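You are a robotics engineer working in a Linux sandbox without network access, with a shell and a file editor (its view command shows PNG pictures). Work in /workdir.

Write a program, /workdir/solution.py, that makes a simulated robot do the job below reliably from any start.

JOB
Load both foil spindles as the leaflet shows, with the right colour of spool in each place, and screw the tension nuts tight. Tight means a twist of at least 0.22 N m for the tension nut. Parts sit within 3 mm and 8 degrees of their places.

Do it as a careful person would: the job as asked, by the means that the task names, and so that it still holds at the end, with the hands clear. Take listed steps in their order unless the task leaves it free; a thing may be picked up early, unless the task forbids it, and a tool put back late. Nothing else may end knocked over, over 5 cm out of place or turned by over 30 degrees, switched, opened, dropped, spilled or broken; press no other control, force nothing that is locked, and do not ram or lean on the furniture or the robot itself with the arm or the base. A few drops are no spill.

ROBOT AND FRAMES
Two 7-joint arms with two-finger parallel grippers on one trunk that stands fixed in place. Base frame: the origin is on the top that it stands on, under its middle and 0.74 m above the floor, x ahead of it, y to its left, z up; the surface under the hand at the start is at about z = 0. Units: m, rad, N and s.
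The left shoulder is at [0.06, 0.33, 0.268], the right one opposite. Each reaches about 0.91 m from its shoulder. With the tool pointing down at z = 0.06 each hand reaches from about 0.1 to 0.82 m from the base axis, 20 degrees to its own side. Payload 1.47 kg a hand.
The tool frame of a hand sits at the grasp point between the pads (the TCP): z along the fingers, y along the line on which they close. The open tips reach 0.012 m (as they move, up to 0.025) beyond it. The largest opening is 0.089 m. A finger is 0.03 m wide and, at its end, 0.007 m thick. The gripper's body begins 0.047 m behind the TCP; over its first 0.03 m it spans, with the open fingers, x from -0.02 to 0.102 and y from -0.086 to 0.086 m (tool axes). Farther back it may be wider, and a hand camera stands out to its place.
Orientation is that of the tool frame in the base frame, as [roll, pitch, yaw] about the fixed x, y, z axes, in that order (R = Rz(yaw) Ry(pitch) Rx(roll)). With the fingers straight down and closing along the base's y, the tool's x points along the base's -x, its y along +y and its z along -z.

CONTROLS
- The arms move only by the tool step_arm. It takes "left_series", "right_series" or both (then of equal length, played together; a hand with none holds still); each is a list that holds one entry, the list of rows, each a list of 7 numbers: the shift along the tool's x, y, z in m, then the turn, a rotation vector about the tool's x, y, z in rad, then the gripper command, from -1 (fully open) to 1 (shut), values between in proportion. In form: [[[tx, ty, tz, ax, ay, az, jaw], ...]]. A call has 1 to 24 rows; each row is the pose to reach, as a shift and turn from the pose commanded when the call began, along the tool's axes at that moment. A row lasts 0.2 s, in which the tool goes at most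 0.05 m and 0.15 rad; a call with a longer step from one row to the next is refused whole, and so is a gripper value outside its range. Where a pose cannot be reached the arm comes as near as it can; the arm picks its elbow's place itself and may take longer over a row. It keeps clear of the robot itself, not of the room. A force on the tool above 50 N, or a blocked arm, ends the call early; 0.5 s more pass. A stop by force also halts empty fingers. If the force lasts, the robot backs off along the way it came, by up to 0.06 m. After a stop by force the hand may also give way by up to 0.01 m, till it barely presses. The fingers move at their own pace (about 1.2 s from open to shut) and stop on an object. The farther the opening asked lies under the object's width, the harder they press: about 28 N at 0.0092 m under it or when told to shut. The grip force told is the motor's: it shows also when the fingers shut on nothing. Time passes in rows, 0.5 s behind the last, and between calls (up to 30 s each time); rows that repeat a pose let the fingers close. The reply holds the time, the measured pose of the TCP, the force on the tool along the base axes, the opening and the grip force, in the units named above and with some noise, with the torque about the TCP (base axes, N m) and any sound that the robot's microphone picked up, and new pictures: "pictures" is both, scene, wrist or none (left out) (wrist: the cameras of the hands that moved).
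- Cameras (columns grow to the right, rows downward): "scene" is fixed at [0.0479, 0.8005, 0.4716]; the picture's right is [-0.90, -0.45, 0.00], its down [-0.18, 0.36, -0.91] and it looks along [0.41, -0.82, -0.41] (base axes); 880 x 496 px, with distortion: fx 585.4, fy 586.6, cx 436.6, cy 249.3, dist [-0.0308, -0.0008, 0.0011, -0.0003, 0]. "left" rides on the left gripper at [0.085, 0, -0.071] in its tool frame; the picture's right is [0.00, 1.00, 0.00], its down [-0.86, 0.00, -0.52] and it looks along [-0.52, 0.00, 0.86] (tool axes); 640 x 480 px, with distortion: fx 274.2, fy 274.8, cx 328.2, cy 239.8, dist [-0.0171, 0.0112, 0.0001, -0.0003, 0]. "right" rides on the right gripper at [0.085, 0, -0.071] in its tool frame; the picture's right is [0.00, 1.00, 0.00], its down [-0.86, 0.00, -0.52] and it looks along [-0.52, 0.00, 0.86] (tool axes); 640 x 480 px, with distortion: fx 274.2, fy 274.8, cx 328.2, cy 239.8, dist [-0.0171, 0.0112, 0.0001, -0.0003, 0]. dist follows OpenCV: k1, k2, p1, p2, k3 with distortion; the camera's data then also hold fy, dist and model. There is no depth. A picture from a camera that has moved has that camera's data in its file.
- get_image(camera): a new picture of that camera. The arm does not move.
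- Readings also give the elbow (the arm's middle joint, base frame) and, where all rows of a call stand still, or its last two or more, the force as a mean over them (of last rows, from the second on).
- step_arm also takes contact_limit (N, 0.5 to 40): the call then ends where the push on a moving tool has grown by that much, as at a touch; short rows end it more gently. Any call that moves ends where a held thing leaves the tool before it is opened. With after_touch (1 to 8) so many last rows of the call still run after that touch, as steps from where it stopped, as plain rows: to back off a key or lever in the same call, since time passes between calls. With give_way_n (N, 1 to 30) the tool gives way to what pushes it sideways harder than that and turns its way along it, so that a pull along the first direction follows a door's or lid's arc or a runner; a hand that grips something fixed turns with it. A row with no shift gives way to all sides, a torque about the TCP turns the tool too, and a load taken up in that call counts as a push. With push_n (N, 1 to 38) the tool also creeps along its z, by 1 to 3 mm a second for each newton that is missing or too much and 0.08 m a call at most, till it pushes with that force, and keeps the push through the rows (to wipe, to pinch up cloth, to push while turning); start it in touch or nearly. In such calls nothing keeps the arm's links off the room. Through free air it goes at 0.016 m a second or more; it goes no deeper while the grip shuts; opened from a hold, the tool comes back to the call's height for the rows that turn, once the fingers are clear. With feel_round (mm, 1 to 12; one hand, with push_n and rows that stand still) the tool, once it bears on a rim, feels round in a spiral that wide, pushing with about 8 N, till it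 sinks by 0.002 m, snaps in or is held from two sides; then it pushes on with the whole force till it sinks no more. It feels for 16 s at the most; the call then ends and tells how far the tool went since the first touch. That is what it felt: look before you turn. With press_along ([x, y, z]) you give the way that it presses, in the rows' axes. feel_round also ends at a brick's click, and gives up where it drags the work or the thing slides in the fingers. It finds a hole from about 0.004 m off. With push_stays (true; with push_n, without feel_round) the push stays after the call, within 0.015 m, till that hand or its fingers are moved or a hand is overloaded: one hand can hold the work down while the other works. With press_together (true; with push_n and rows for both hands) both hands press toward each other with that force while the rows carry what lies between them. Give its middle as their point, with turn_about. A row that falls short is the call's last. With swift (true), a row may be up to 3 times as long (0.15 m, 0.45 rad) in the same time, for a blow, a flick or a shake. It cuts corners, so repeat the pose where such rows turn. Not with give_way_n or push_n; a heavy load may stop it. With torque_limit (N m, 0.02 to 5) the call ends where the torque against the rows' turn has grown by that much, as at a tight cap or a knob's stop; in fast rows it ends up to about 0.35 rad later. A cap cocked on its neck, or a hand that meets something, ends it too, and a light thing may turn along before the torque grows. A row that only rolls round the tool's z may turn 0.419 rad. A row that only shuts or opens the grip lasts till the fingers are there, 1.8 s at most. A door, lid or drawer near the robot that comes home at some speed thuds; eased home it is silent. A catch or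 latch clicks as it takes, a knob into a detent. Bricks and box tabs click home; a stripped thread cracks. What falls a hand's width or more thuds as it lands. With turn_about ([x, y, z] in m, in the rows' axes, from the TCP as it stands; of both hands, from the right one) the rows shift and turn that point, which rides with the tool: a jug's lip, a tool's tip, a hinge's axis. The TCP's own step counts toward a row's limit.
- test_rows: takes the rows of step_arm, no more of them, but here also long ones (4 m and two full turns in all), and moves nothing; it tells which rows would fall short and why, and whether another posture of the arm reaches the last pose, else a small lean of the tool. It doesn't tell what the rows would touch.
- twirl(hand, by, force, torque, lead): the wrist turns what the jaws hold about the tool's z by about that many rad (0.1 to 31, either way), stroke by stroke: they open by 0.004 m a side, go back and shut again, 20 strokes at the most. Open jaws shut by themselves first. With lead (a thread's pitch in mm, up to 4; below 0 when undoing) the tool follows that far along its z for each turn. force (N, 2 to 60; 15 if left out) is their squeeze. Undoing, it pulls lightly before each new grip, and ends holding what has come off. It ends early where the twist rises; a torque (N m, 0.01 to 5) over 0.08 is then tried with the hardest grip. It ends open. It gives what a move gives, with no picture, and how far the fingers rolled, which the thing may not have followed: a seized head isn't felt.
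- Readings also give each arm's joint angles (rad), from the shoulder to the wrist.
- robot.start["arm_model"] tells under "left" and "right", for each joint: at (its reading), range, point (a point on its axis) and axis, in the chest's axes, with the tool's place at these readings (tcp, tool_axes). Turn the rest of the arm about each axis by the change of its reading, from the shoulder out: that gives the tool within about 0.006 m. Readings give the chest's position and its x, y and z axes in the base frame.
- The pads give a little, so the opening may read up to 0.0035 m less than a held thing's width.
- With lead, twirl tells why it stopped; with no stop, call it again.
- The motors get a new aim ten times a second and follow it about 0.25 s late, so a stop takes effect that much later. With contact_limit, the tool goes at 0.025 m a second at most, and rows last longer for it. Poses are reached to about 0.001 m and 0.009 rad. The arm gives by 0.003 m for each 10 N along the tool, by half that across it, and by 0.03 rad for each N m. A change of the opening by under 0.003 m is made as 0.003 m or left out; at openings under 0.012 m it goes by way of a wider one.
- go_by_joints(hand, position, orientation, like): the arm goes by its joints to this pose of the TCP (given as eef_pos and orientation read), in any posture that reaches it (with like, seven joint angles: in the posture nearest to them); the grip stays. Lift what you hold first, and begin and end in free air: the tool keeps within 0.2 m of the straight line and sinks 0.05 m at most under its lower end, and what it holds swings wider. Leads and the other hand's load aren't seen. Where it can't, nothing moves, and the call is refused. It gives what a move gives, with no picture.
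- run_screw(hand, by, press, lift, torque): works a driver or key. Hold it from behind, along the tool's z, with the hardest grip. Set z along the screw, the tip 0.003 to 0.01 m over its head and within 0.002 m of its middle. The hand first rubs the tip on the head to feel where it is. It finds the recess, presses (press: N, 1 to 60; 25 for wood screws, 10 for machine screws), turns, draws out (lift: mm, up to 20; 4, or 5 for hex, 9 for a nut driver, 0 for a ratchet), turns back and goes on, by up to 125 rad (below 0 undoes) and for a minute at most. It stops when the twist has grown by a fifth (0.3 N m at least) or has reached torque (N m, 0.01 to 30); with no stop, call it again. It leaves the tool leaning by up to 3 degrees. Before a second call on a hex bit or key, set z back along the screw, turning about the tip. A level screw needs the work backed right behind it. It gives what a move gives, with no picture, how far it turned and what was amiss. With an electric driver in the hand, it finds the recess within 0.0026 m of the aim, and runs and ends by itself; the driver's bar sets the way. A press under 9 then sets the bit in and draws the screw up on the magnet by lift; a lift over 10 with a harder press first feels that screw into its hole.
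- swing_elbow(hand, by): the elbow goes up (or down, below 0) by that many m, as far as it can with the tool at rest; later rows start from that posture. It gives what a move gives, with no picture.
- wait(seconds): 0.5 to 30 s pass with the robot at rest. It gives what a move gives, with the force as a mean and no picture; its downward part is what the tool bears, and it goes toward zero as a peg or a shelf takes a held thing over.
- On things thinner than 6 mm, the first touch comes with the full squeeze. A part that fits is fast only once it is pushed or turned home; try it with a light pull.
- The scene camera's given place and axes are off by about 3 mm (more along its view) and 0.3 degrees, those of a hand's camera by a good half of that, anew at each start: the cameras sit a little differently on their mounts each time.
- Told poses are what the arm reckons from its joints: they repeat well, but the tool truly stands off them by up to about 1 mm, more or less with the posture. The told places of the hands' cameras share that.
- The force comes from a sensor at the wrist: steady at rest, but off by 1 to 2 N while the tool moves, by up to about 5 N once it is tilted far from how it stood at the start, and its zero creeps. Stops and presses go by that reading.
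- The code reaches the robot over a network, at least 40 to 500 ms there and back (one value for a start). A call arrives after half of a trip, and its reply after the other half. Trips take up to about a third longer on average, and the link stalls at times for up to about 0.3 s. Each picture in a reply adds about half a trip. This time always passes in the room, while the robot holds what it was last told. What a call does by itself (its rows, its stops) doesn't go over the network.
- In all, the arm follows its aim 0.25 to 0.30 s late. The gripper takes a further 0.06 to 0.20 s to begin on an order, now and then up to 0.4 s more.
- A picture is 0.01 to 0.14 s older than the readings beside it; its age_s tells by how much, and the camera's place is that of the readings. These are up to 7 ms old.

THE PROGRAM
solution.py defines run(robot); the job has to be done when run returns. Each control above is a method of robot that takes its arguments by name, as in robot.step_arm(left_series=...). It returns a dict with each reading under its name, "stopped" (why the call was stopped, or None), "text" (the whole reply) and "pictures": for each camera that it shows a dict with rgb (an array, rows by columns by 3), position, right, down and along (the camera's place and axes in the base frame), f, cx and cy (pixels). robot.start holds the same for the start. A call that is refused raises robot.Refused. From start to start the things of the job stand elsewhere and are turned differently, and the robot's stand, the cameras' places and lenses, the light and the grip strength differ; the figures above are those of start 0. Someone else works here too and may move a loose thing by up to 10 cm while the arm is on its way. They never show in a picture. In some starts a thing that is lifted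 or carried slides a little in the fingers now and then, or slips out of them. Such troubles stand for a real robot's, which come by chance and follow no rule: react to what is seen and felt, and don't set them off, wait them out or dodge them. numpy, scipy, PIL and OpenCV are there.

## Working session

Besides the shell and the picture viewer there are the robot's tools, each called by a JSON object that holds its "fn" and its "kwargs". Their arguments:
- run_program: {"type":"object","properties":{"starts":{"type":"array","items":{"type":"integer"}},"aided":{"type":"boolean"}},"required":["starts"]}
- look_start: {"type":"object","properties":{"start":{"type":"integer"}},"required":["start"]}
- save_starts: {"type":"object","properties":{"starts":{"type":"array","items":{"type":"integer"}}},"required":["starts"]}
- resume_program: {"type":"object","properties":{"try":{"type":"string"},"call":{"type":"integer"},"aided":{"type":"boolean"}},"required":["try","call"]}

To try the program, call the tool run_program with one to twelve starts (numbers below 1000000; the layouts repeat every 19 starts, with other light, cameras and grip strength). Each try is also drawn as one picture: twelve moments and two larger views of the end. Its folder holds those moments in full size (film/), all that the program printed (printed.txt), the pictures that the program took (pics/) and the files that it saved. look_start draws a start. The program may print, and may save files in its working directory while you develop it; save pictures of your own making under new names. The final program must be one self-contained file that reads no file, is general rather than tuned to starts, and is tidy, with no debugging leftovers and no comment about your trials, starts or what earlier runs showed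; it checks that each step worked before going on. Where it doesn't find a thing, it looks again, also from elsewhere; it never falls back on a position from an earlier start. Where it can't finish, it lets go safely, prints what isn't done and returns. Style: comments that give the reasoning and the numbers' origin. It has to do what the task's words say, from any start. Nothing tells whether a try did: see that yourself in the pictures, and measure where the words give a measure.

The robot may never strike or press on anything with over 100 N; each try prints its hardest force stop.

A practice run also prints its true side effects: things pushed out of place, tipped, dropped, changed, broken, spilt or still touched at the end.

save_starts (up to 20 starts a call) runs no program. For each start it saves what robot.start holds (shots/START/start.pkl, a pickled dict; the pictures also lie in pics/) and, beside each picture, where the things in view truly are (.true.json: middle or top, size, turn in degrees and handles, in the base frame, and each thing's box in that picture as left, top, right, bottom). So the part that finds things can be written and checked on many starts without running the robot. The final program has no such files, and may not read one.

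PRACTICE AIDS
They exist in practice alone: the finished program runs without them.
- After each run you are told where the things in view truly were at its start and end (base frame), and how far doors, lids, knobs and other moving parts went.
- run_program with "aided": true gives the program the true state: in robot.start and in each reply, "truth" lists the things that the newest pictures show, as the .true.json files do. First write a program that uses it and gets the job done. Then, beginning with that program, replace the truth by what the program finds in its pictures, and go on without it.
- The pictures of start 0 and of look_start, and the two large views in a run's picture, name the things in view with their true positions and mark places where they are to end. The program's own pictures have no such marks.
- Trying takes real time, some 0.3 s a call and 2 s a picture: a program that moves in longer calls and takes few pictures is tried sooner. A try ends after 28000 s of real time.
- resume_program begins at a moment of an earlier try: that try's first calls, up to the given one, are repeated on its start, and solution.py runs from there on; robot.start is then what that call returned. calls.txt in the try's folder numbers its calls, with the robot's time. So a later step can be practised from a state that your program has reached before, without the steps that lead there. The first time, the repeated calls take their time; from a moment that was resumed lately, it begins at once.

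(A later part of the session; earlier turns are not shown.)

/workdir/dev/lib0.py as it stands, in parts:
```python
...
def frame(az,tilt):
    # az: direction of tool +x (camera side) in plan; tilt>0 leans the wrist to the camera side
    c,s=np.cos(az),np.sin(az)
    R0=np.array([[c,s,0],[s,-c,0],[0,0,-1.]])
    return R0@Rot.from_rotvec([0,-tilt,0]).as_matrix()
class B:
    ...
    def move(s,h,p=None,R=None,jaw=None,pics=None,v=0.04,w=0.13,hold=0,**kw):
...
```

{"fn": "run_program", "kwargs": {"starts": [2], "aided": true}}

```text
start 2: the program ran to its end; ended at 29 s after 14 calls; force stops 0; side effects: none; picture: runs/003_start2/film.png
truly, at the start (base frame, m): spindle stand middle [0.444, -0.035, 0.085], turned -86.0 degrees; brake disc middle [0.36, 0.343, 0.005], turned -30.0 degrees; end cone middle [0.159, 0.043, 0.011], turned -55.0 degrees; wide foil spool middle [0.553, -0.209, 0.025], turned 108.0 degrees; double cone middle [0.291, 0.084, 0.017], turned -24.0 degrees; narrow foil spool middle [0.311, 0.211, 0.015], turned -163.0 degrees; end cone middle [0.217, 0.179, 0.011], turned -72.0 degrees; tension spring middle [0.415, 0.173, 0.01], turned 36.0 degrees; brake disc middle [0.325, 0.015, 0.005], turned -164.0 degrees; end cone middle [0.358, -0.284, 0.011], turned -9.0 degrees; narrow foil spool middle [0.429, -0.238, 0.015], turned -19.0 degrees; double cone middle [0.497, -0.325, 0.017], turned -152.0 degrees; wide foil spool middle [0.576, 0.052, 0.025], turned 17.0 degrees; end cone middle [0.241, -0.261, 0.011], turned -93.0 degrees; tension spring middle [0.203, -0.338, 0.01], turned -94.0 degrees; tension nut middle [0.257, 0.368, 0.008], turned 121.0 degrees
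truly, at the end (base frame, m): spindle stand middle [0.444, -0.035, 0.085], turned -86.0 degrees; brake disc middle [0.36, 0.343, 0.005], turned -30.0 degrees; end cone middle [0.159, 0.043, 0.011], turned -55.0 degrees; wide foil spool middle [0.553, -0.209, 0.025], turned 108.0 degrees; double cone middle [0.291, 0.084, 0.017], turned -24.0 degrees; narrow foil spool middle [0.311, 0.211, 0.015], turned -163.0 degrees; end cone middle [0.217, 0.179, 0.011], turned -72.0 degrees; tension spring middle [0.415, 0.173, 0.01], turned 36.0 degrees; brake disc middle [0.325, 0.015, 0.005], turned -164.0 degrees; end cone middle [0.358, -0.284, 0.011], turned -9.0 degrees; narrow foil spool middle [0.429, -0.238, 0.015], turned -19.0 degrees; double cone middle [0.497, -0.325, 0.017], turned -152.0 degrees; wide foil spool middle [0.576, 0.052, 0.025], turned 17.0 degrees; end cone middle [0.241, -0.261, 0.011], turned -93.0 degrees; tension spring middle [0.203, -0.338, 0.01], turned -94.0 degrees; tension nut middle [0.257, 0.368, 0.008], turned 121.0 degrees
0.2]
left_mean force: [0.0, -0.09, -0.2]
left_moment: [0.01, 0.02, 0.0]
left_gripper_width: 0.0
left_grip_force: 21.7
left_joint angles: [1.532, -2.023, -0.545, 2.452, -0.974, 2.543, -3.061]
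left_elbow: [0.0758, 0.614, 0.1809]
right_eef_pos: [0.4404, -0.1405, 0.281]
right_orientation: [3.141, -0.002, 3.141]
right_contact_force: [0.2, 0.1, 0.0]
right_mean force: [0.0, -0.09, 0.05]
right_moment: [0.0, 0.03, 0.0]
right_gripper_width: 0.0888
right_grip_force: 0.0
right_joint angles: [1.454, -0.295, -0.885, 2.072, -0.237, 1.269, -2.478]
right_elbow: [0.0939, -0.388, 0.5579]
left joints allow a turn about the tool's z of: [0.0, -6.283]
chest position: [-0.0001, 0.0001, 0.2681]
chest axes: [[1.0, 0.0, 0.0], [0.0, 1.0, 0.0], [0.0, 0.0, 1.0]]
time_s: 20.6
left_eef_pos: [0.3591, 0.1492, 0.2992]
left_orientation: [3.138, 0.0, 3.14]
left_contact_force: [0.0, 0.1, -0.3]
left_mean force: [-0.18, -0.05, -0.2]
left_moment: [0.0, 0.0, 0.0]
left_gripper_width: 0.0399
left_grip_force: 0.0
left_joint angles: [2.082, -1.121, -0.915, 2.176, -0.817, 1.778, -1.789]
left_elbow: [0.2179, 0.5278, 0.425]
right_eef_pos: [0.3607, -0.0216, 0.42]
right_orientation: [3.139, 0.887, -1.571]
right_contact_force: [0.6, -0.5, -0.7]
right_mean force: [0.75, -0.82, -1.06]
right_moment: [0.15, 0.03, 0.05]
right_gripper_width: 0.0888
right_grip_force: 0.1
right_joint angles: [2.538, -1.808, -0.67, 2.215, -1.237, 1.536, -3.063]
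right_elbow: [0.3209, -0.4701, 0.2389]
right joints allow a turn about the tool's z of: [6.283, 0.0]
chest position: [-0.0001, 0.0001, 0.2681]
chest axes: [[1.0, 0.0001, 0.0], [-0.0001, 1.0, 0.0], [0.0, 0.0, 1.0]]
time_s: 28.4
left_eef_pos: [0.3607, 0.15, 0.2992]
left_orientation: [3.138, 0.004, -1.574]
left_contact_force: [-0.1, -0.2, -0.1]
left_mean force: [-0.18, -0.13, -0.19]
left_moment: [0.03, -0.02, 0.0]
left_gripper_width: 0.0
left_grip_force: 18.2
left_joint angles: [1.766, -0.808, -0.867, 2.213, -0.581, 1.536, -0.466]
left_elbow: [0.1358, 0.507, 0.4949]
right_eef_pos: [0.3598, -0.0216, 0.42]
right_orientation: [3.14, 0.887, -1.569]
right_contact_force: [0.7, 0.2, -0.6]
right_mean force: [0.64, 0.02, -0.65]
right_moment: [0.07, 0.04, 0.07]
right_gripper_width: 0.0888
right_grip_force: 0.1
right_joint angles: [2.538, -1.806, -0.67, 2.217, -1.237, 1.534, -3.063]
right_elbow: [0.3211, -0.4712, 0.2401]
left joints allow a turn about the tool's z of: [3.316, -4.014]
chest position: [-0.0001, 0.0001, 0.2681]
chest axes: [[1.0, 0.0, 0.0], [0.0, 1.0, 0.0], [0.0, 0.0, 1.0]]
```

```bash
cd /workdir; ls runs/003_start2 runs/003_start2/pics; cat runs/003_start2/calls.txt | cut -c1-200; head -c 3000 runs/003_start2/printed.txt
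```

```text
runs/003_start2:
calls.txt
film
film.png
pics
printed.txt
solution.py

runs/003_start2/pics:
000_left.json
000_left.png
000_right.json
000_right.png
000_scene.json
000_scene.png
002_left.json
002_left.png
002_scene.json
002_scene.png
003_left.json
003_left.png
003_scene.json
003_scene.png
004_scene.json
004_scene.png
005_scene.json
005_scene.png
006_left.json
006_left.png
006_scene.json
006_scene.png
008_right.json
008_right.png
008_scene.json
008_scene.png
010_right.json
010_right.png
013_right.json
013_right.png
015_right.json
015_right.png
1 1.5 s step_arm
2 3.8 s step_arm
3 6.1 s step_arm
4 9.2 s step_arm
5 11.4 s step_arm
6 14.0 s step_arm
7 16.7 s step_arm
8 20.6 s step_arm
9 24.1 s step_arm
10 24.2 s get_image
11 26.0 s step_arm
12 26.2 s get_image
13 28.4 s step_arm
14 28.6 s get_image
[{"name": "spindle stand", "centre": [0.444, -0.035, 0.085], "size": [0.24, 0.11, 0.169], "yaw": -86.0, "tilt": 0, "foot_top_z": [0.0, 0.169]}, {"name": "brake disc", "centre": [0.36, 0.343, 0.005], "size": [0.038, 0.038, 0.01], "yaw": -30.0, "tilt": 0, "foot_top_z": [0.0, 0.01]}, {"name": "end cone", "centre": [0.159, 0.043, 0.011], "size": [0.042, 0.042, 0.022], "yaw": -55.0, "tilt": 0, "foot_top_z": [0.0, 0.022]}, {"name": "wide foil spool", "centre": [0.553, -0.209, 0.025], "size": [0.05, 0.05, 0.05], "yaw": 108.0, "tilt": 0, "foot_top_z": [0.0, 0.05]}, {"name": "double cone", "centre": [0.291, 0.084, 0.017], "size": [0.042, 0.042, 0.034], "yaw": -24.0, "tilt": 0, "foot_top_z": [0.0, 0.034]}, {"name": "narrow foil spool", "centre": [0.311, 0.211, 0.015], "size": [0.05, 0.05, 0.03], "yaw": -163.0, "tilt": 0, "foot_top_z": [0.0, 0.03]}, {"name": "end cone", "centre": [0.217, 0.179, 0.011], "size": [0.042, 0.042, 0.022], "yaw": -72.0, "tilt": 180, "foot_top_z": [0.0,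 0.022]}, {"name": "tension spring", "centre": [0.415, 0.173, 0.01], "size": [0.024, 0.024, 0.02], "yaw": 36.0, "tilt": 0, "foot_top_z": [0.0, 0.02]}, {"name": "brake disc", "centre": [0.325, 0.015, 0.005], "size": [0.038, 0.038, 0.01], "yaw": -164.0, "tilt": 0, "foot_top_z": [0.0, 0.01]}, {"name": "end cone", "centre": [0.358, -0.284, 0.011], "size": [0.042, 0.042, 0.022], "yaw": -9.0, "tilt": 0, "foot_top_z": [0.0, 0.022]}, {"name": "narrow foil spool", "centre": [0.429, -0.238, 0.015], "size": [0.05, 0.05, 0.0
dict_keys(['stopped', 'text', 'time_s', 'left_eef_pos', 'left_orientation', 'left_contact_force', 'left_moment', 'left_gripper_width', 'left_grip_force', 'left_joint angles', 'left_elbow', 'right_eef_pos', 'right_orientation', 'right_contact_force', 'right_moment', 'right_gripper_width', 'right_grip_force', 'right_joint angles', 'right_elbow', 'chest position', 'chest axes', 'truth', 'pictures', 'arm_model'])
time_s: 3.8
left_eef_pos: [0.2702, 0.4701, 0.2413]
left_orientation: [3.138, -0.002, -2.704]
left_contact_force: [0.1, -0.2, -0.1]
left_mean force: [0.0, 0.6, -0.28]
left_moment: [0.03, 0.01, 0.01]
left_gripper_width: 0.0888
left_grip_force: 0.0
left_joint angles: [0.208, -0.99, -0.583, 2.625, -0.485, 1.442, -2.773]
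left_elbow: [-0.15, 0.4042, 0.4661]
right_eef_pos: [0.4404, -0.1405, 0.281]
right_orientation: [3.141, -0.002, 3.141]
right_contact_force: [0.1, 0.0, 0.2]
right_mean force: [-0.07, -0.03, 0.09]
right_moment: [0.01, 0.01, 0.0]
right_gripper_width: 0.0888
right_grip_force: 0.0
right_joint angles: [1.454, -0.295, -0.885, 2.072, -0.237, 1.269, -2.478]
right_elbow: [0.0939, -0.388, 0.5579]
left joints allow a turn about the tool's z of: [1.222, -6.283]
chest position: [-0.0001, 0.0001, 0.2681]
chest axes: [[1.0, 0.0, 0.0], [0.0, 1.0, 0.0], [0.0, 0.0, 1.0]]
time_s: 6.1
left_eef_pos: [0.2701, 0.4701, 0.2411]
left_orientation: [3.138, -0.002, -2.704]
left_contact_force: [0.1, -0.1, 0.1]
left_mean force: [0.21, -0.02, 0.02]
left_moment: [0.02, 0.01, 0.0]
left_gripper
```

View /workdir/runs/003_start2/film.png

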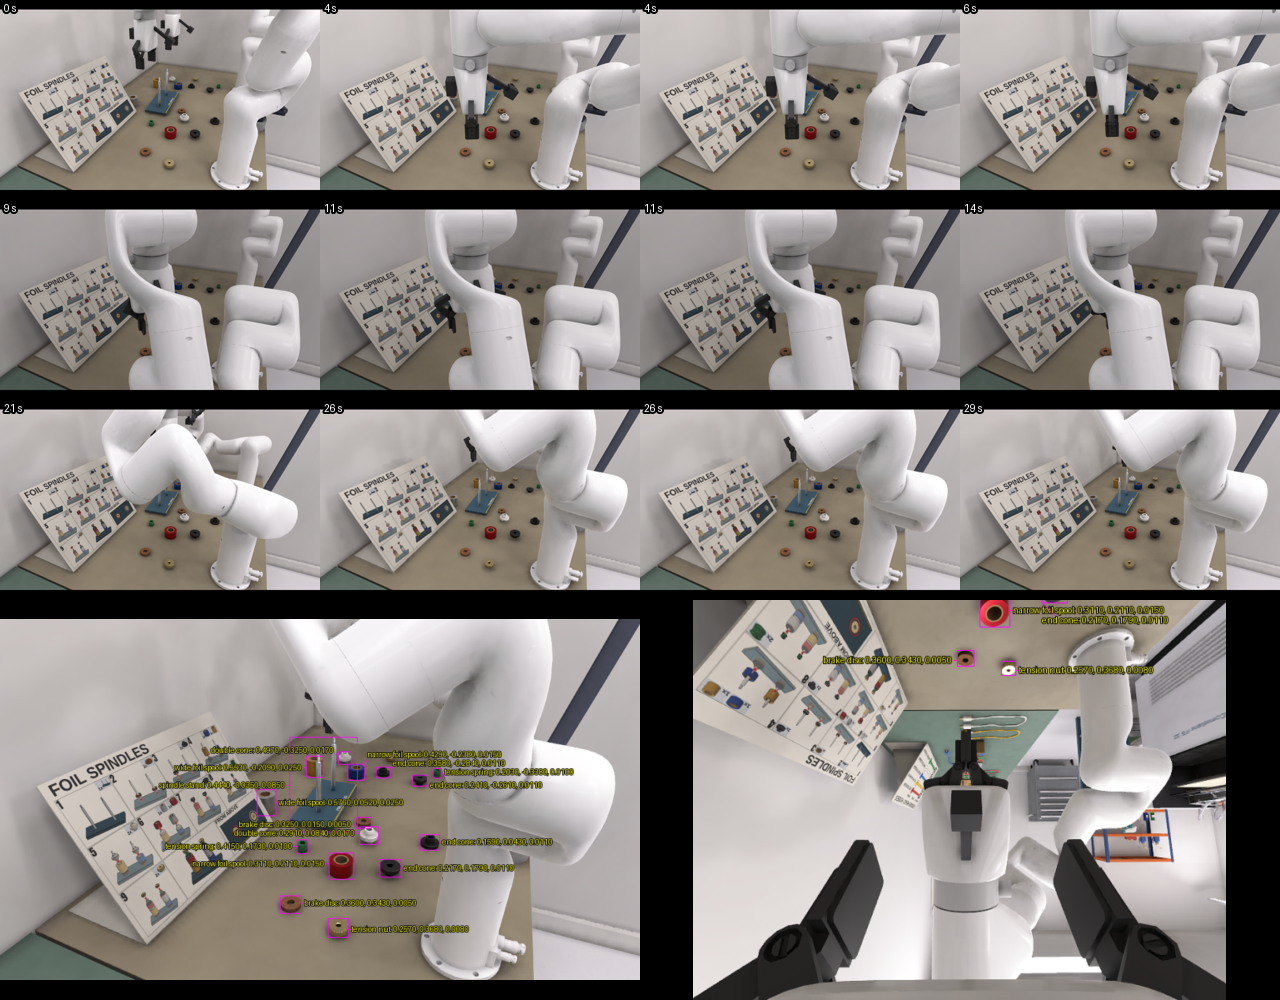

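```bash
cd /workdir; cat > dev/cam.py <<'E'
import numpy as np, json, cv2
from scipy.spatial.transform import Rotation as Rot
def load(p):
    c=json.load(open(p+'.json')); c['bgr']=cv2.imread(p+'.png'); c['rgb']=c['bgr'][...,::-1].copy(); return c
def proj(c,P):
    P=np.asarray(P,float); q=(P-np.array(c['position']))@np.array([c['right'],c['down'],c['along']]).T
    x,y=q[...,0]/q[...,2],q[...,1]/q[...,2]; k1,k2,p1,p2,k3=c['dist']; r2=x*x+y*y; g=1+k1*r2+k2*r2**2+k3*r2**3
    return np.stack([c['f']*(x*g+2*p1*x*y+p2*(r2+2*x*x))+c['cx'],c['fy']*(y*g+p1*(r2+2*y*y)+2*p2*x*y)+c['cy']],-1)
def plane(c,o,u,v,ur,vr,s=4,grid=10):
    U,V=np.meshgrid(np.arange(ur[0],ur[1],1/s),np.arange(vr[0],vr[1],1/s))
    P=np.array(o)+U[...,None]*1e-3*np.array(u)+V[...,None]*1e-3*np.array(v)
    m=proj(c,P).astype(np.float32); im=cv2.remap(c['bgr'],m[...,0],m[...,1],cv2.INTER_CUBIC)
    if grid:
        ov=im.copy()
        for a in range(int(np.ceil(ur[0]/grid))*grid,ur[1],grid):
            x=int((a-ur[0])*s); cv2.line(ov,(x,0),(x,im.shape[0]),(0,0,255) if a==0 else (255,200,0),1)
        for a in range(int(np.ceil(vr[0]/grid))*grid,vr[1],grid):
            y=int((a-vr[0])*s); cv2.line(ov,(0,y),(im.shape[1],y),(0,0,255) if a==0 else (255,200,0),1)
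        im=cv2.addWeighted(im,0.65,ov,0.35,0)
        for a in range(int(np.ceil(ur[0]/grid))*grid,ur[1],grid):
            if a%(2*grid)==0: cv2.putText(im,str(a),(int((a-ur[0])*s),12),0,0.4,(0,0,255),1)
        for a in range(int(np.ceil(vr[0]/grid))*grid,vr[1],grid):
            if a%(2*grid)==0: cv2.putText(im,str(a),(0,int((a-vr[0])*s)),0,0.4,(0,0,255),1)
    return im
E
cat > dev/t.py <<'E'
import sys; sys.path.insert(0,'dev')
from cam import *
R=Rot.from_euler('xyz',[3.138,-0.002,-2.704]).as_matrix(); p=[0.2701,0.4701,0.2411]
a=plane(load('runs/003_start2/pics/003_scene'),p,R[:,0],R[:,2],(-90,130),(-220,40),s=3.5)
R=Rot.from_euler('xyz',[3.138, 0.004, -1.574]).as_matrix(); p=[0.3607, 0.15, 0.2992]
b=plane(load('runs/003_start2/pics/010_right'),p,R[:,1],R[:,2],(-90,100),(-220,40),s=3.5)
cv2.imwrite('dev/a.png',np.hstack([a,b]))
E
python3 dev/t.py
```

```text
(no output)
```

View /workdir/dev/a.png

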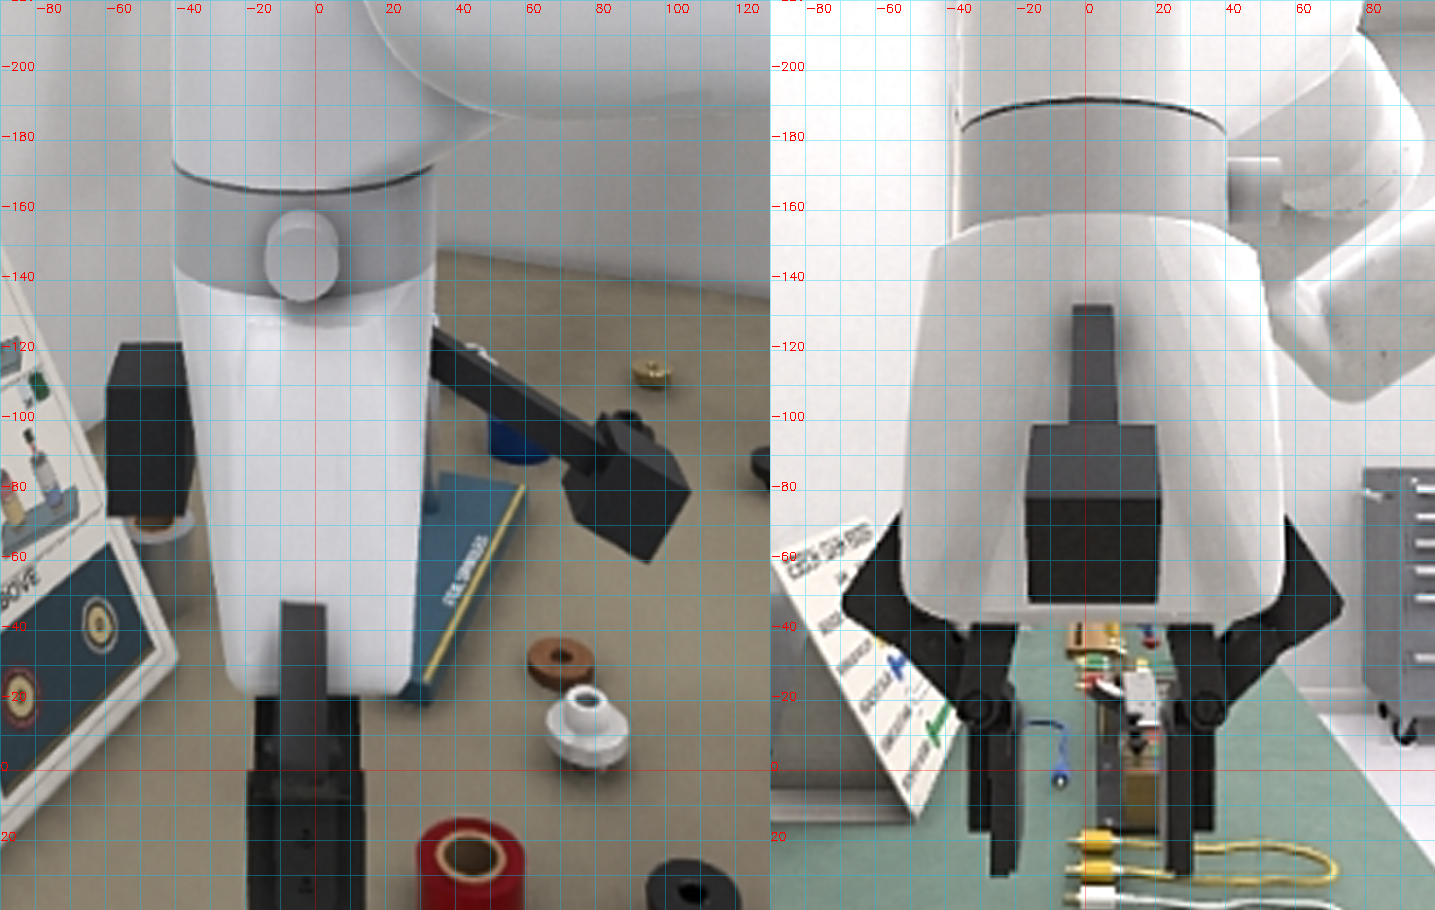

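```bash
cd /workdir; cat >> dev/lib0.py <<'E'
class Kin:
    def __init__(s,m,chest):
        s.at=np.array(m['at']); s.rng=np.array(m['range']); s.pt=np.array(m['point'])+chest
        s.ax=np.array(m['axis']); s.ax/=np.linalg.norm(s.ax,axis=1)[:,None]
        s.tcp=np.array(m['tcp'])+chest; s.R=Rot.from_matrix(np.array(m['tool_axes']).T).as_matrix()
    def fk(s,q):
        R=np.eye(3); t=np.zeros(3); P=[];A=[]
        for i in range(7):
            P.append(R@s.pt[i]+t); A.append(R@s.ax[i])
            Q=Rot.from_rotvec(s.ax[i]*(q[i]-s.at[i])).as_matrix()
            t=t+R@(s.pt[i]-Q@s.pt[i]); R=R@Q
        return R@s.tcp+t,R@s.R,np.array(P),np.array(A)
    def ik(s,p,R,q=None):
        if q is None:
            w=p-0.25*R[:,2]-s.pt[0]
            q=np.array([np.arctan2(w[1],w[0])*s.ax[0,2],0,0,2.0,0,1.0,0])
        q=np.array(q,float); idx=[0,1,3,4,5,6]
        for it in range(100):
            a,b,P,A=s.fk(q); e=np.r_[p-a,0.3*Rot.from_matrix(R@b.T).as_rotvec()]
            if np.linalg.norm(e)<1e-4: break
            J=np.r_[np.cross(A,a-P).T,0.3*A.T][:,idx]
            d=J.T@np.linalg.solve(J@J.T+1e-4*np.eye(6),e); q[idx]+=d*min(1,0.4/np.abs(d).max())
        return q,np.linalg.norm(e)
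E
cat > dev/t.py <<'E'
import sys; sys.path.insert(0,'dev')
from lib0 import *
np.set_printoptions(precision=4,suppress=True)
d=pickle.load(open('shots/2/start.pkl','rb'))
for h in ('left','right'):
    k=Kin(d['arm_model'][h],np.array(d['chest position']))
    for x in k.fk(np.zeros(7)): print(x)
    print(k.ik(np.array([0.4,0.,0.3]),frame(0,-0.55)))
E
python3 dev/t.py
cat dev/lib0.py > solution.py; cat >> solution.py <<'E'
def run(robot):
    import time
    np.set_printoptions(precision=3,suppress=True)
    b=B(robot)
    K={h:Kin(robot.start['arm_model'][h],np.array(robot.start['chest position'])) for h in ('left','right')}
    def rep(h,tag=''): print(tag,b.last['time_s'],b.last[h+'_eef_pos'],b.last[h+'_orientation'],b.last[h+'_joint angles'],b.last[h+'_elbow'],b.last['stopped'])
    def go(h,p,R):
        q,e=K[h].ik(np.array(p),R); print('want',q,e)
        b.last=robot.go_by_joints(hand=h,position=[float(x) for x in p],orientation=[float(x) for x in Rot.from_matrix(R).as_euler('xyz')],like=[float(x) for x in q]); rep(h,'go')
    def look(h,target,az,el,dist,pics='wrist'):
        # camera looks along az (outward) pitched el from straight down; el<0 looks back
        R=frame(az,-np.radians(31.2)-el); al=R@[-0.518,0,0.855]
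        p=np.array(target)-dist*al-R@[0.085,0,-0.071]
        b.move(h,p,R,pics=pics,hold=1); rep(h,'look')
    go('left',[0.33,0.33,0.3],frame(0,-0.55)); print(b.last['text'])
    go('right',[0.33,-0.33,0.3],frame(0,-0.55))
    robot.get_image(camera='left'); robot.get_image(camera='right')
    for t in ([0.36,0.343,0.005],[0.311,0.211,0.015],[0.415,0.173,0.01],[0.291,0.084,0.017],[0.217,0.179,0.011],[0.159,0.043,0.011]):
        az=np.arctan2(t[1]-0.33,t[0]-0.06)
        look('left',t,az,0,0.17)
    b.move('left',[0.25,0.1,0.3],frame(-0.8,-0.55))
    look('left',[0.448,-0.095,0.169],-0.8,0,0.15)
    look('left',[0.440,0.025,0.169],-0.8,0,0.15)
    b.move('left',[0.35,0.0,0.25],frame(-0.3,-1.45))
    b.move('left',[0.36,0.05,0.14],frame(-0.5,-1.55),pics='both',hold=1); rep('left')
    b.move('left',[0.33,0.2,0.3],frame(0,-1.0)); rep('left')
    b.move('left',[0.5,0.3,0.23],frame(0,-1.5),pics='both',hold=1); rep('left')
    b.move('left',[0.33,0.3,0.3],frame(0,-0.55)); rep('left')
    go('left',[0.35,0.12,0.3],frame(np.pi-1.4,0))
    b.move('left',[0.43,0.045,0.2],frame(np.pi-1.2,0.6),pics='both',hold=1); rep('left')
    b.move('left',[0.436,0.035,0.165],frame(np.pi-1.2,0.7),pics='both',hold=1); rep('left')
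    b.move('left',[0.43,0.045,0.25],frame(np.pi-1.2,0.6))
    b.move('left',[0.3,0.1,0.2],frame(np.pi-1.5,0.6))
    b.move('left',[0.291,0.088,0.045],frame(np.pi-1.5,0.6),pics='both',hold=1); rep('left')
    b.move('left',[0.29,0.09,0.2],frame(np.pi-1.5,0.6))
E
```

```text
[-0.0412  0.3302  1.1505]
[[-1.     -0.     -0.0002]
 [ 0.     -1.      0.0001]
 [-0.0002  0.0001  1.    ]]
[[ 0.0599  0.3301  0.2681]
 [ 0.0599  0.3301  0.2681]
 [ 0.0599  0.3301  0.5612]
 [ 0.1124  0.3301  0.5612]
 [ 0.0349  0.3301  0.9037]
 [ 0.0349  0.3301  0.9037]
 [-0.0411  0.3301  1.0007]]
[[ 0.      0.     -1.    ]
 [-0.      1.      0.    ]
 [ 0.0001 -0.     -1.    ]
 [-0.0001  1.      0.    ]
 [ 0.0001  0.     -1.    ]
 [-0.      1.     -0.    ]
 [ 0.0002 -0.0001 -1.    ]]
(array([ 0.9363, -0.2579,  0.    ,  2.2443, -0.5712,  0.8925,  1.2418]), np.float64(1.6192346572210683e-06))
[-0.0411 -0.3299  1.1504]
[[-1.  0.  0.]
 [-0. -1.  0.]
 [ 0.  0.  1.]]
[[ 0.0599 -0.3299  0.2681]
 [ 0.0599 -0.3299  0.2681]
 [ 0.0599 -0.3299  0.5611]
 [ 0.1124 -0.33    0.5611]
 [ 0.0349 -0.3299  0.9036]
 [ 0.0349 -0.3299  0.9036]
 [-0.0411 -0.3299  1.0006]]
[[ 0.      0.      1.    ]
 [-0.0001  1.      0.    ]
 [ 0.     -0.      1.    ]
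 [-0.      1.     -0.    ]
 [-0.      0.      1.    ]
 [ 0.      1.     -0.    ]
 [ 0.      0.      1.    ]]
(array([ 0.9357, -0.2587,  0.    ,  2.2448, -0.571 ,  0.8922,  1.2413]), np.float64(1.5976770101360259e-06))
```

{"fn": "run_program", "kwargs": {"starts": [2], "aided": true}}

```text
start 2: the program ran to its end; ended at 52 s after 25 calls; force stops 0; side effects: none; picture: runs/004_start2/film.png
truly, at the start (base frame, m): spindle stand middle [0.444, -0.035, 0.085], turned -86.0 degrees; brake disc middle [0.36, 0.343, 0.005], turned -30.0 degrees; end cone middle [0.159, 0.043, 0.011], turned -55.0 degrees; wide foil spool middle [0.553, -0.209, 0.025], turned 108.0 degrees; double cone middle [0.291, 0.084, 0.017], turned -24.0 degrees; narrow foil spool middle [0.311, 0.211, 0.015], turned -163.0 degrees; end cone middle [0.217, 0.179, 0.011], turned -72.0 degrees; tension spring middle [0.415, 0.173, 0.01], turned 36.0 degrees; brake disc middle [0.325, 0.015, 0.005], turned -164.0 degrees; end cone middle [0.358, -0.284, 0.011], turned -9.0 degrees; narrow foil spool middle [0.429, -0.238, 0.015], turned -19.0 degrees; double cone middle [0.497, -0.325, 0.017], turned -152.0 degrees; wide foil spool middle [0.576, 0.052, 0.025], turned 17.0 degrees; end cone middle [0.241, -0.261, 0.011], turned -93.0 degrees; tension spring middle [0.203, -0.338, 0.01], turned -94.0 degrees; tension nut middle [0.257, 0.368, 0.008], turned 121.0 degrees
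truly, at the end (base frame, m): spindle stand middle [0.444, -0.035, 0.085], turned -86.0 degrees; brake disc middle [0.36, 0.343, 0.005], turned -30.0 degrees; end cone middle [0.159, 0.043, 0.011], turned -55.0 degrees; wide foil spool middle [0.553, -0.209, 0.025], turned 108.0 degrees; double cone middle [0.291, 0.084, 0.017], turned -24.0 degrees; narrow foil spool middle [0.311, 0.211, 0.015], turned -163.0 degrees; end cone middle [0.217, 0.179, 0.011], turned -72.0 degrees; tension spring middle [0.415, 0.173, 0.01], turned 36.0 degrees; brake disc middle [0.325, 0.015, 0.005], turned -164.0 degrees; end cone middle [0.358, -0.284, 0.011], turned -9.0 degrees; narrow foil spool middle [0.429, -0.238, 0.015], turned -19.0 degrees; double cone middle [0.497, -0.325, 0.017], turned -152.0 degrees; wide foil spool middle [0.576, 0.052, 0.025], turned 17.0 degrees; end cone middle [0.241, -0.261, 0.011], turned -93.0 degrees; tension spring middle [0.203, -0.338, 0.01], turned -94.0 degrees; tension nut middle [0.257, 0.368, 0.008], turned 121.0 degrees
0, 0.0, 1.0]]
want [-0.001 -1.293  0.     2.881  0.     1.004 -0.001] 1.623976942756045e-05
go 7.5 [0.3297, -0.3301, 0.2996] [3.14, -0.55, 0.0] [0.005, -1.295, -0.003, 2.882, -0.009, 1.005, 0.007] [-0.2079, -0.3319, 0.398] None
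look 10.3 [0.3281, 0.3366, 0.1618] [3.14, -0.541, 0.028] [0.85, -2.014, -1.049, 3.159, -1.454, 1.637, 0.789] [-0.0881, 0.567, 0.166] None
look 11.2 [0.3277, 0.3345, 0.161] [-3.14, -0.539, 0.019] [0.853, -2.011, -1.051, 3.163, -1.456, 1.635, 0.787] [-0.0869, 0.568, 0.1668] None
look 13.3 [0.381, 0.1871, 0.0746] [-3.14, -0.547, -0.422] [1.518, -1.604, -1.6, 2.948, -2.049, 1.269, 0.965] [0.0971, 0.6252, 0.2559] None
look 15.1 [0.2665, 0.1108, 0.0835] [-3.142, -0.545, -0.815] [1.625, -1.611, -1.578, 3.128, -1.981, 1.237, 0.855] [0.128, 0.6188, 0.256] None
look 18.3 [0.2221, 0.1662, 0.079] [3.133, -0.545, -0.784] [0.593, -0.576, -0.274, 3.086, -2.508, -0.154, 2.075] [-0.029, 0.407, 0.5408] None
look 20.1 [0.1472, 0.0767, 0.0752] [-3.138, -0.541, -1.236] [1.293, -0.414, -0.435, 2.988, -2.393, -0.035, 2.011] [0.0611, 0.4081, 0.5552] None
look 24.6 [0.4224, -0.0703, 0.2138] [-3.141, -0.543, -0.805] [-1.447, -0.52, 1.92, 1.787, -2.262, -0.754, 2.452] [0.089, 0.1641, 0.513] None
look 26.4 [0.4148, 0.0511, 0.2147] [3.141, -0.545, -0.796] [-1.023, -0.154, 1.454, 2.115, -2.546, -0.593, 2.391] [0.0839, 0.2701, 0.5589] None
 30.8 [0.3598, 0.0501, 0.1405] [2.95, -1.548, -0.303] [0.377, 0.094, 0.67, 2.985, -2.59, 1.508, 3.053] [0.1121, 0.2741, 0.556] None
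 33.3 [0.3291, 0.1984, 0.2997] [3.138, -1.002, 0.0] [0.932, -1.342, -0.042, 3.047, -1.005, 0.958, 1.314] [-0.101, 0.5512, 0.3851] None
 35.5 [0.5001, 0.3015, 0.2308] [-3.046, -1.501, -0.098] [0.962, -0.625, -0.998, 2.925, -3.033, 0.955, 2.562] [0.0108, 0.477, 0.522] None
 38.3 [0.3302, 0.2994, 0.3004] [3.138, -0.555, 0.009] [-1.002, -0.925, 0.456, 2.498, -2.381, -1.122, 2.314] [-0.0321, 0.144, 0.4822] None
want [ 0.627 -0.41   0.     2.235  0.     1.317  2.368] 8.205094981200371e-06
go 41.9 [0.35, 0.12, 0.2999] [3.138, -0.003, 1.742] [0.579, -0.412, 0.042, 2.236, 0.012, 1.318, 2.356] [0.0011, 0.3661, 0.558] None
 43.9 [0.4293, 0.0452, 0.2002] [-3.136, 0.6, 1.946] [0.766, -0.216, -0.169, 2.527, 0.77, 0.433, 1.89] [0.057, 0.3451, 0.5652] None
 45.2 [0.4362, 0.0344, 0.1646] [3.141, 0.698, 1.939] [0.878, -0.096, -0.246, 2.508, 1.25, 0.353, 1.44] [0.084, 0.321, 0.565] None
 50.0 [0.2914, 0.088, 0.0457] [3.138, 0.599, 1.641] [1.56, -0.145, -0.836, 2.831, 1.672, 0.307, 0.74] [0.0991, 0.3383, 0.5631] None
```

```bash
cd /workdir; ls runs/004_start2/pics/*.png; head -30 runs/004_start2/printed.txt; cat > dev/mont.py <<'E'
import sys,cv2,numpy as np
# mont.py out cols scale files...
out,cols,sc=sys.argv[1],int(sys.argv[2]),float(sys.argv[3])
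ims=[]
for f in sys.argv[4:]:
    im=cv2.imread(f); im=cv2.resize(im,None,fx=sc,fy=sc,interpolation=cv2.INTER_AREA if sc<1 else cv2.INTER_CUBIC)
    cv2.putText(im,f.split('/')[-1][:-4],(3,14),0,0.5,(0,0,255),1); ims.append(im)
H=max(i.shape[0] for i in ims); W=max(i.shape[1] for i in ims)
ims=[cv2.copyMakeBorder(i,0,H-i.shape[0],0,W-i.shape[1],0) for i in ims]
while len(ims)%cols: ims.append(np.zeros_like(ims[0]))
cv2.imwrite(out,np.vstack([np.hstack(ims[i:i+cols]) for i in range(0,len(ims),cols)]))
E
python3 dev/mont.py dev/a.png 3 1 $(ls runs/004_start2/pics/*left.png | sed -n '2p;5,8p;10p')
python3 dev/mont.py dev/b.png 3 1 $(ls runs/004_start2/pics/*left.png | tail -5) $(ls runs/004_start2/pics/*left.png | sed -n '3p')
```

```text
runs/004_start2/pics/000_left.png
runs/004_start2/pics/000_right.png
runs/004_start2/pics/000_scene.png
runs/004_start2/pics/004_left.png
runs/004_start2/pics/005_right.png
runs/004_start2/pics/006_left.png
runs/004_start2/pics/007_left.png
runs/004_start2/pics/008_left.png
runs/004_start2/pics/010_left.png
runs/004_start2/pics/011_left.png
runs/004_start2/pics/013_left.png
runs/004_start2/pics/015_left.png
runs/004_start2/pics/017_left.png
runs/004_start2/pics/019_left.png
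runs/004_start2/pics/019_scene.png
runs/004_start2/pics/021_left.png
runs/004_start2/pics/021_scene.png
runs/004_start2/pics/025_left.png
runs/004_start2/pics/025_scene.png
runs/004_start2/pics/026_left.png
runs/004_start2/pics/026_scene.png
runs/004_start2/pics/029_left.png
runs/004_start2/pics/029_scene.png
want [ 0.001 -1.293  0.     2.881 -0.001  1.004  0.001] 1.6175468956410048e-05
go 3.9 [0.3292, 0.3302, 0.3] [3.14, -0.552, 0.003] [-0.002, -1.299, 0.0, 2.882, 0.002, 1.007, 0.0] [-0.208, 0.329, 0.3968] None
time_s: 3.9
left_eef_pos: [0.3292, 0.3302, 0.3]
left_orientation: [3.14, -0.552, 0.003]
left_contact_force: [0.1, 0.1, -0.1]
left_moment: [0.0, -0.02, 0.0]
left_gripper_width: 0.0888
left_grip_force: 0.0
left_joint angles: [-0.002, -1.299, 0.0, 2.882, 0.002, 1.007, 0.0]
left_elbow: [-0.208, 0.329, 0.3968]
right_eef_pos: [0.4404, -0.1405, 0.281]
right_orientation: [3.141, -0.002, 3.141]
right_contact_force: [-0.1, -0.1, 0.0]
right_moment: [0.01, -0.01, 0.0]
right_gripper_width: 0.0888
right_grip_force: 0.1
right_joint angles: [1.454, -0.295, -0.885, 2.072, -0.237, 1.269, -2.478]
right_elbow: [0.0939, -0.388, 0.5579]
chest position: [-0.0001, 0.0001, 0.2681]
chest axes: [[1.0, 0.0, 0.0], [0.0, 1.0, 0.0], [0.0, 0.0, 1.0]]
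want [-0.001 -1.293  0.     2.881  0.     1.004 -0.001] 1.623976942756045e-05
go 7.5 [0.3297, -0.3301, 0.2996] [3.14, -0.55, 0.0] [0.005, -1.295, -0.003, 2.882, -0.009, 1.005, 0.007] [-0.2079, -0.3319, 0.398] None
look 10.3 [0.3281, 0.3366, 0.1618] [3.14, -0.541, 0.028] [0.85, -2.014, -1.049, 3.159, -1.454, 1.637, 0.789] [-0.0881, 0.567, 0.166] None
look 11.2 [0.3277, 0.3345, 0.161] [-3.14, -0.539, 0.019] [0.853, -2.011, -1.051, 3.163, -1.456, 1.635, 0.787] [-0.0869, 0.568, 0.1668] None
look 13.3 [0.381, 0.1871, 0.0746] [-3.14, -0.547, -0.422] [1.518, -1.604, -1.6, 2.948, -2.049, 1.269, 0.965] [0.0971, 0.6252, 0.2559] None
look 15.1 [0.2665, 0.1108, 0.0835] [-3.142, -0.545, -0.815] [1.625, -1.611, -1.578, 3.128, -1.981, 1.237, 0.855] [0.128, 0.6188, 0.256] None
look 18.3 [0.2221, 0.1662, 0.079] [3.133, -0.545, -0.784] [0.593, -0.576, -0.274, 3.086, -2.508, -0.154, 2.075] [-0.029, 0.407, 0.5408] None
look 20.1 [0.1472, 0.0767, 0.0752] [-3.138, -0.541, -1.236] [1.293, -0.414, -0.435, 2.988, -2.393, -0.035, 2.011] [0.0611, 0.4081, 0.5552] None
look 24.6 [0.4224, -0.0703, 0.2138] [-3.141, -0.543, -0.805] [-1.447, -0.52, 1.92, 1.787, -2.262, -0.754, 2.452] [0.089, 0.1641, 0.513] None
```

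View /workdir/dev/a.png

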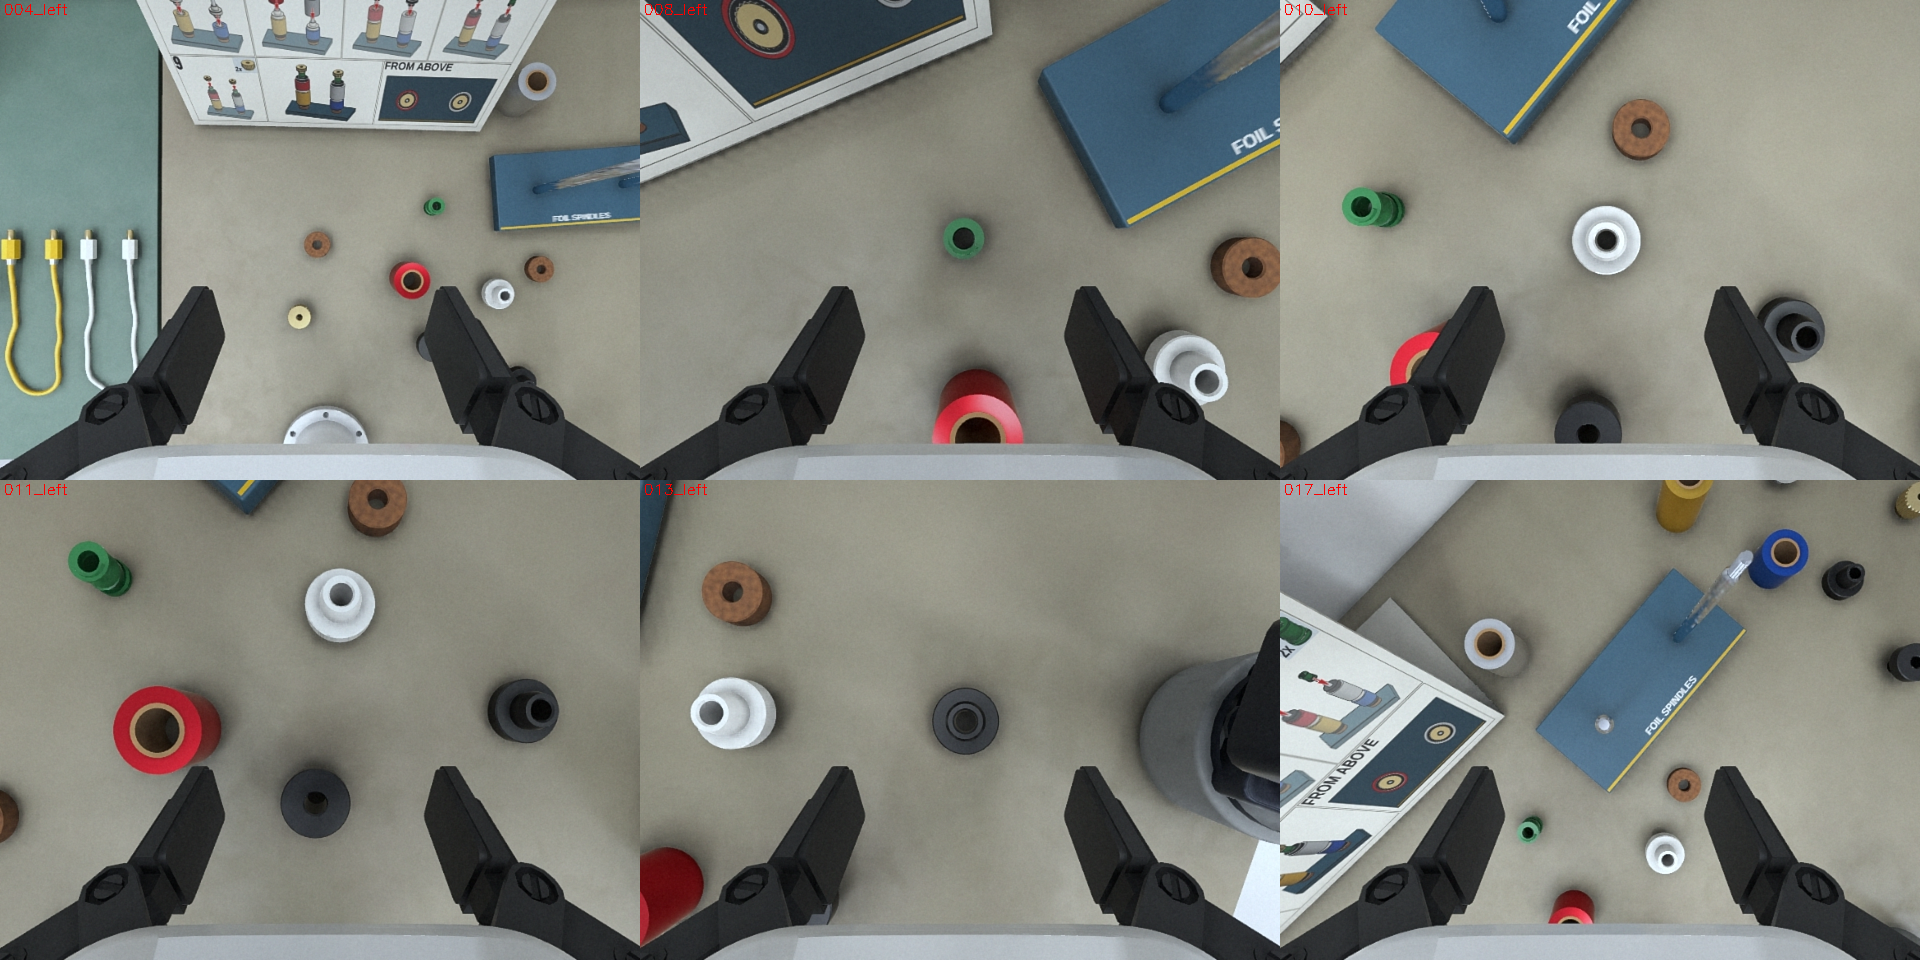

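View /workdir/dev/b.png

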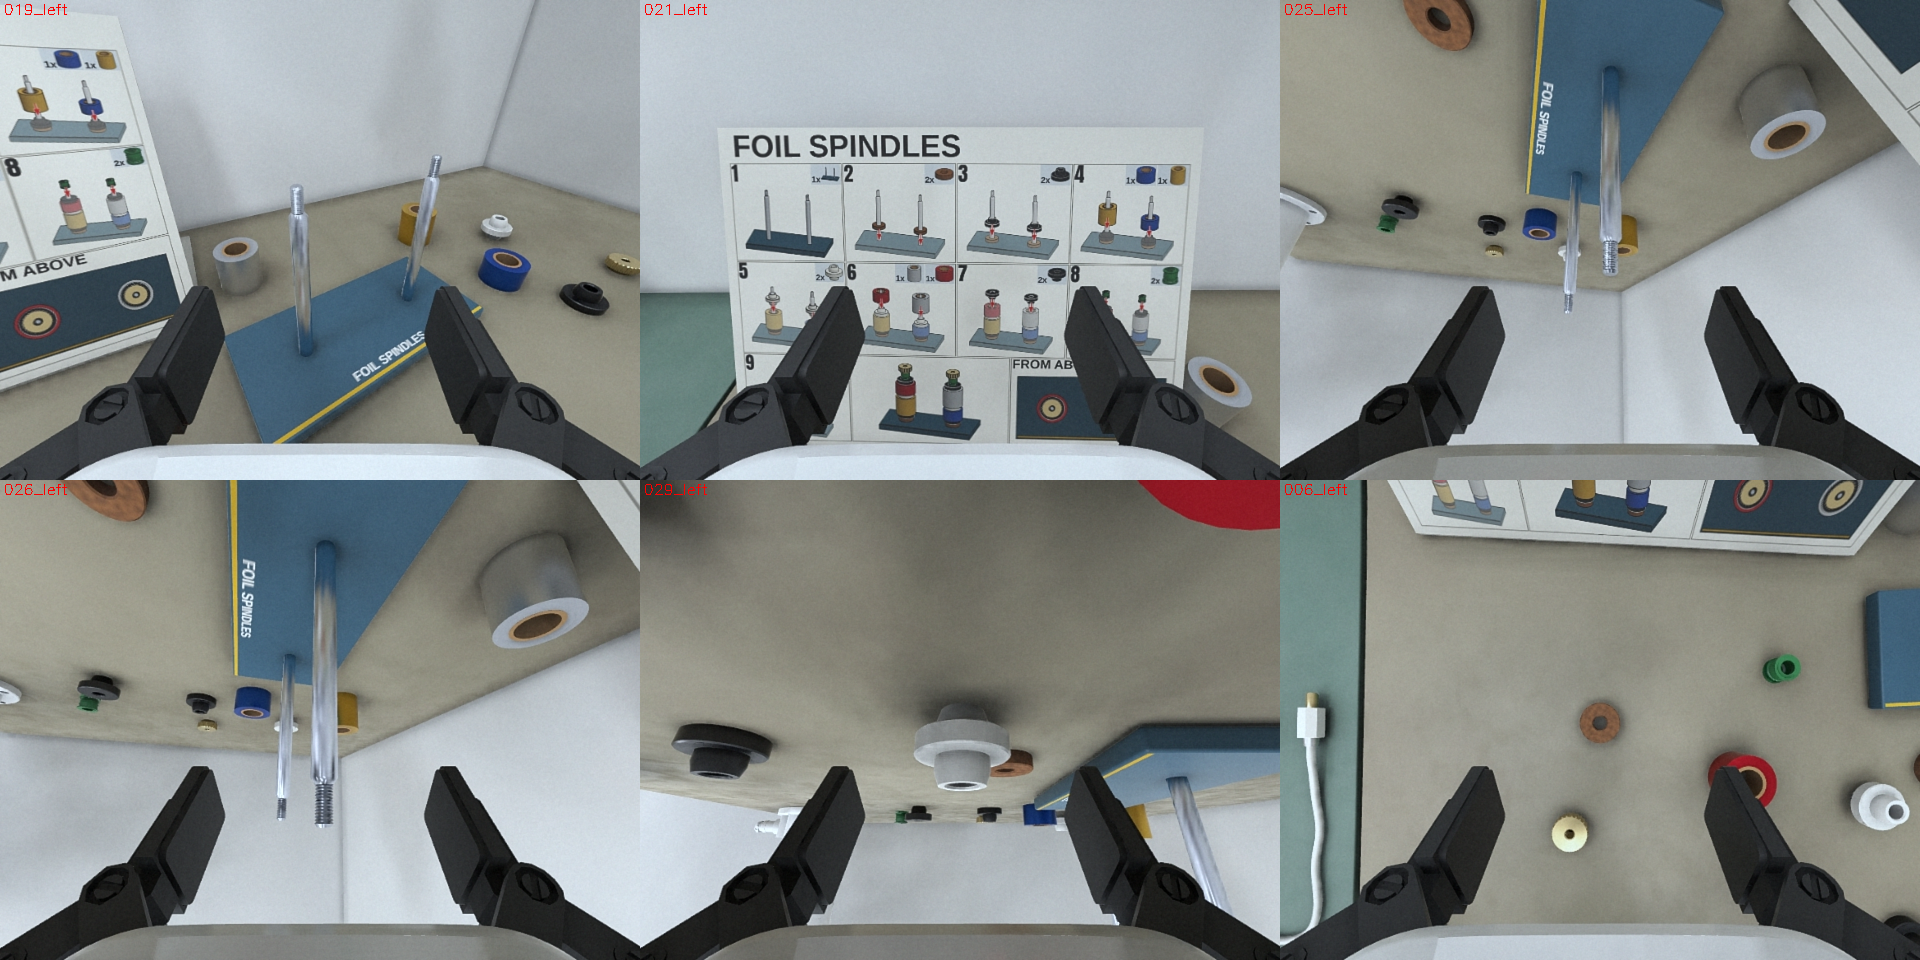

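```bash
cd /workdir; cat > dev/t.py <<'E'
import sys; sys.path.insert(0,'dev')
from cam import *
D='runs/004_start2/pics/'
def side(n,p,ur,vr,s=8):
    c=load(D+n); d=np.array(p[:2])-c['position'][:2]; d/=np.linalg.norm(d)
    return plane(c,p,[d[1],-d[0],0],[0,0,-1],ur,vr,s,grid=5)
def top(n,p,s=8):
    return plane(load(D+n),p,[0,-1,0],[-1,0,0],(-30,30),(-30,30),s,grid=5)
A=[side('026_left',[0.4398,0.0249,0],(-30,30),(-185,-125)),side('029_left',[0.291,0.084,0],(-30,30),(-50,10)),side('029_left',[0.159,0.043,0],(-30,30),(-50,10)),side('029_scene',[0.415,0.173,0],(-30,30),(-50,10))]
B=[top('008_left',[0.415,0.173,0.02]),top('010_left',[0.291,0.084,0.034]),top('010_left',[0.325,0.015,0.01]),top('011_left',[0.311,0.211,0.03])]
C=[top('013_left',[0.159,0.043,0.022]),top('011_left',[0.217,0.179,0.022]),top('006_left',[0.257,0.368,0.016]),top('017_left',[0.4398,0.0249,0.169])]
cv2.imwrite('dev/a.png',np.vstack([np.hstack(A),np.hstack(B),np.hstack(C)]))
E
python3 dev/t.py
```

```text
(no output)
```

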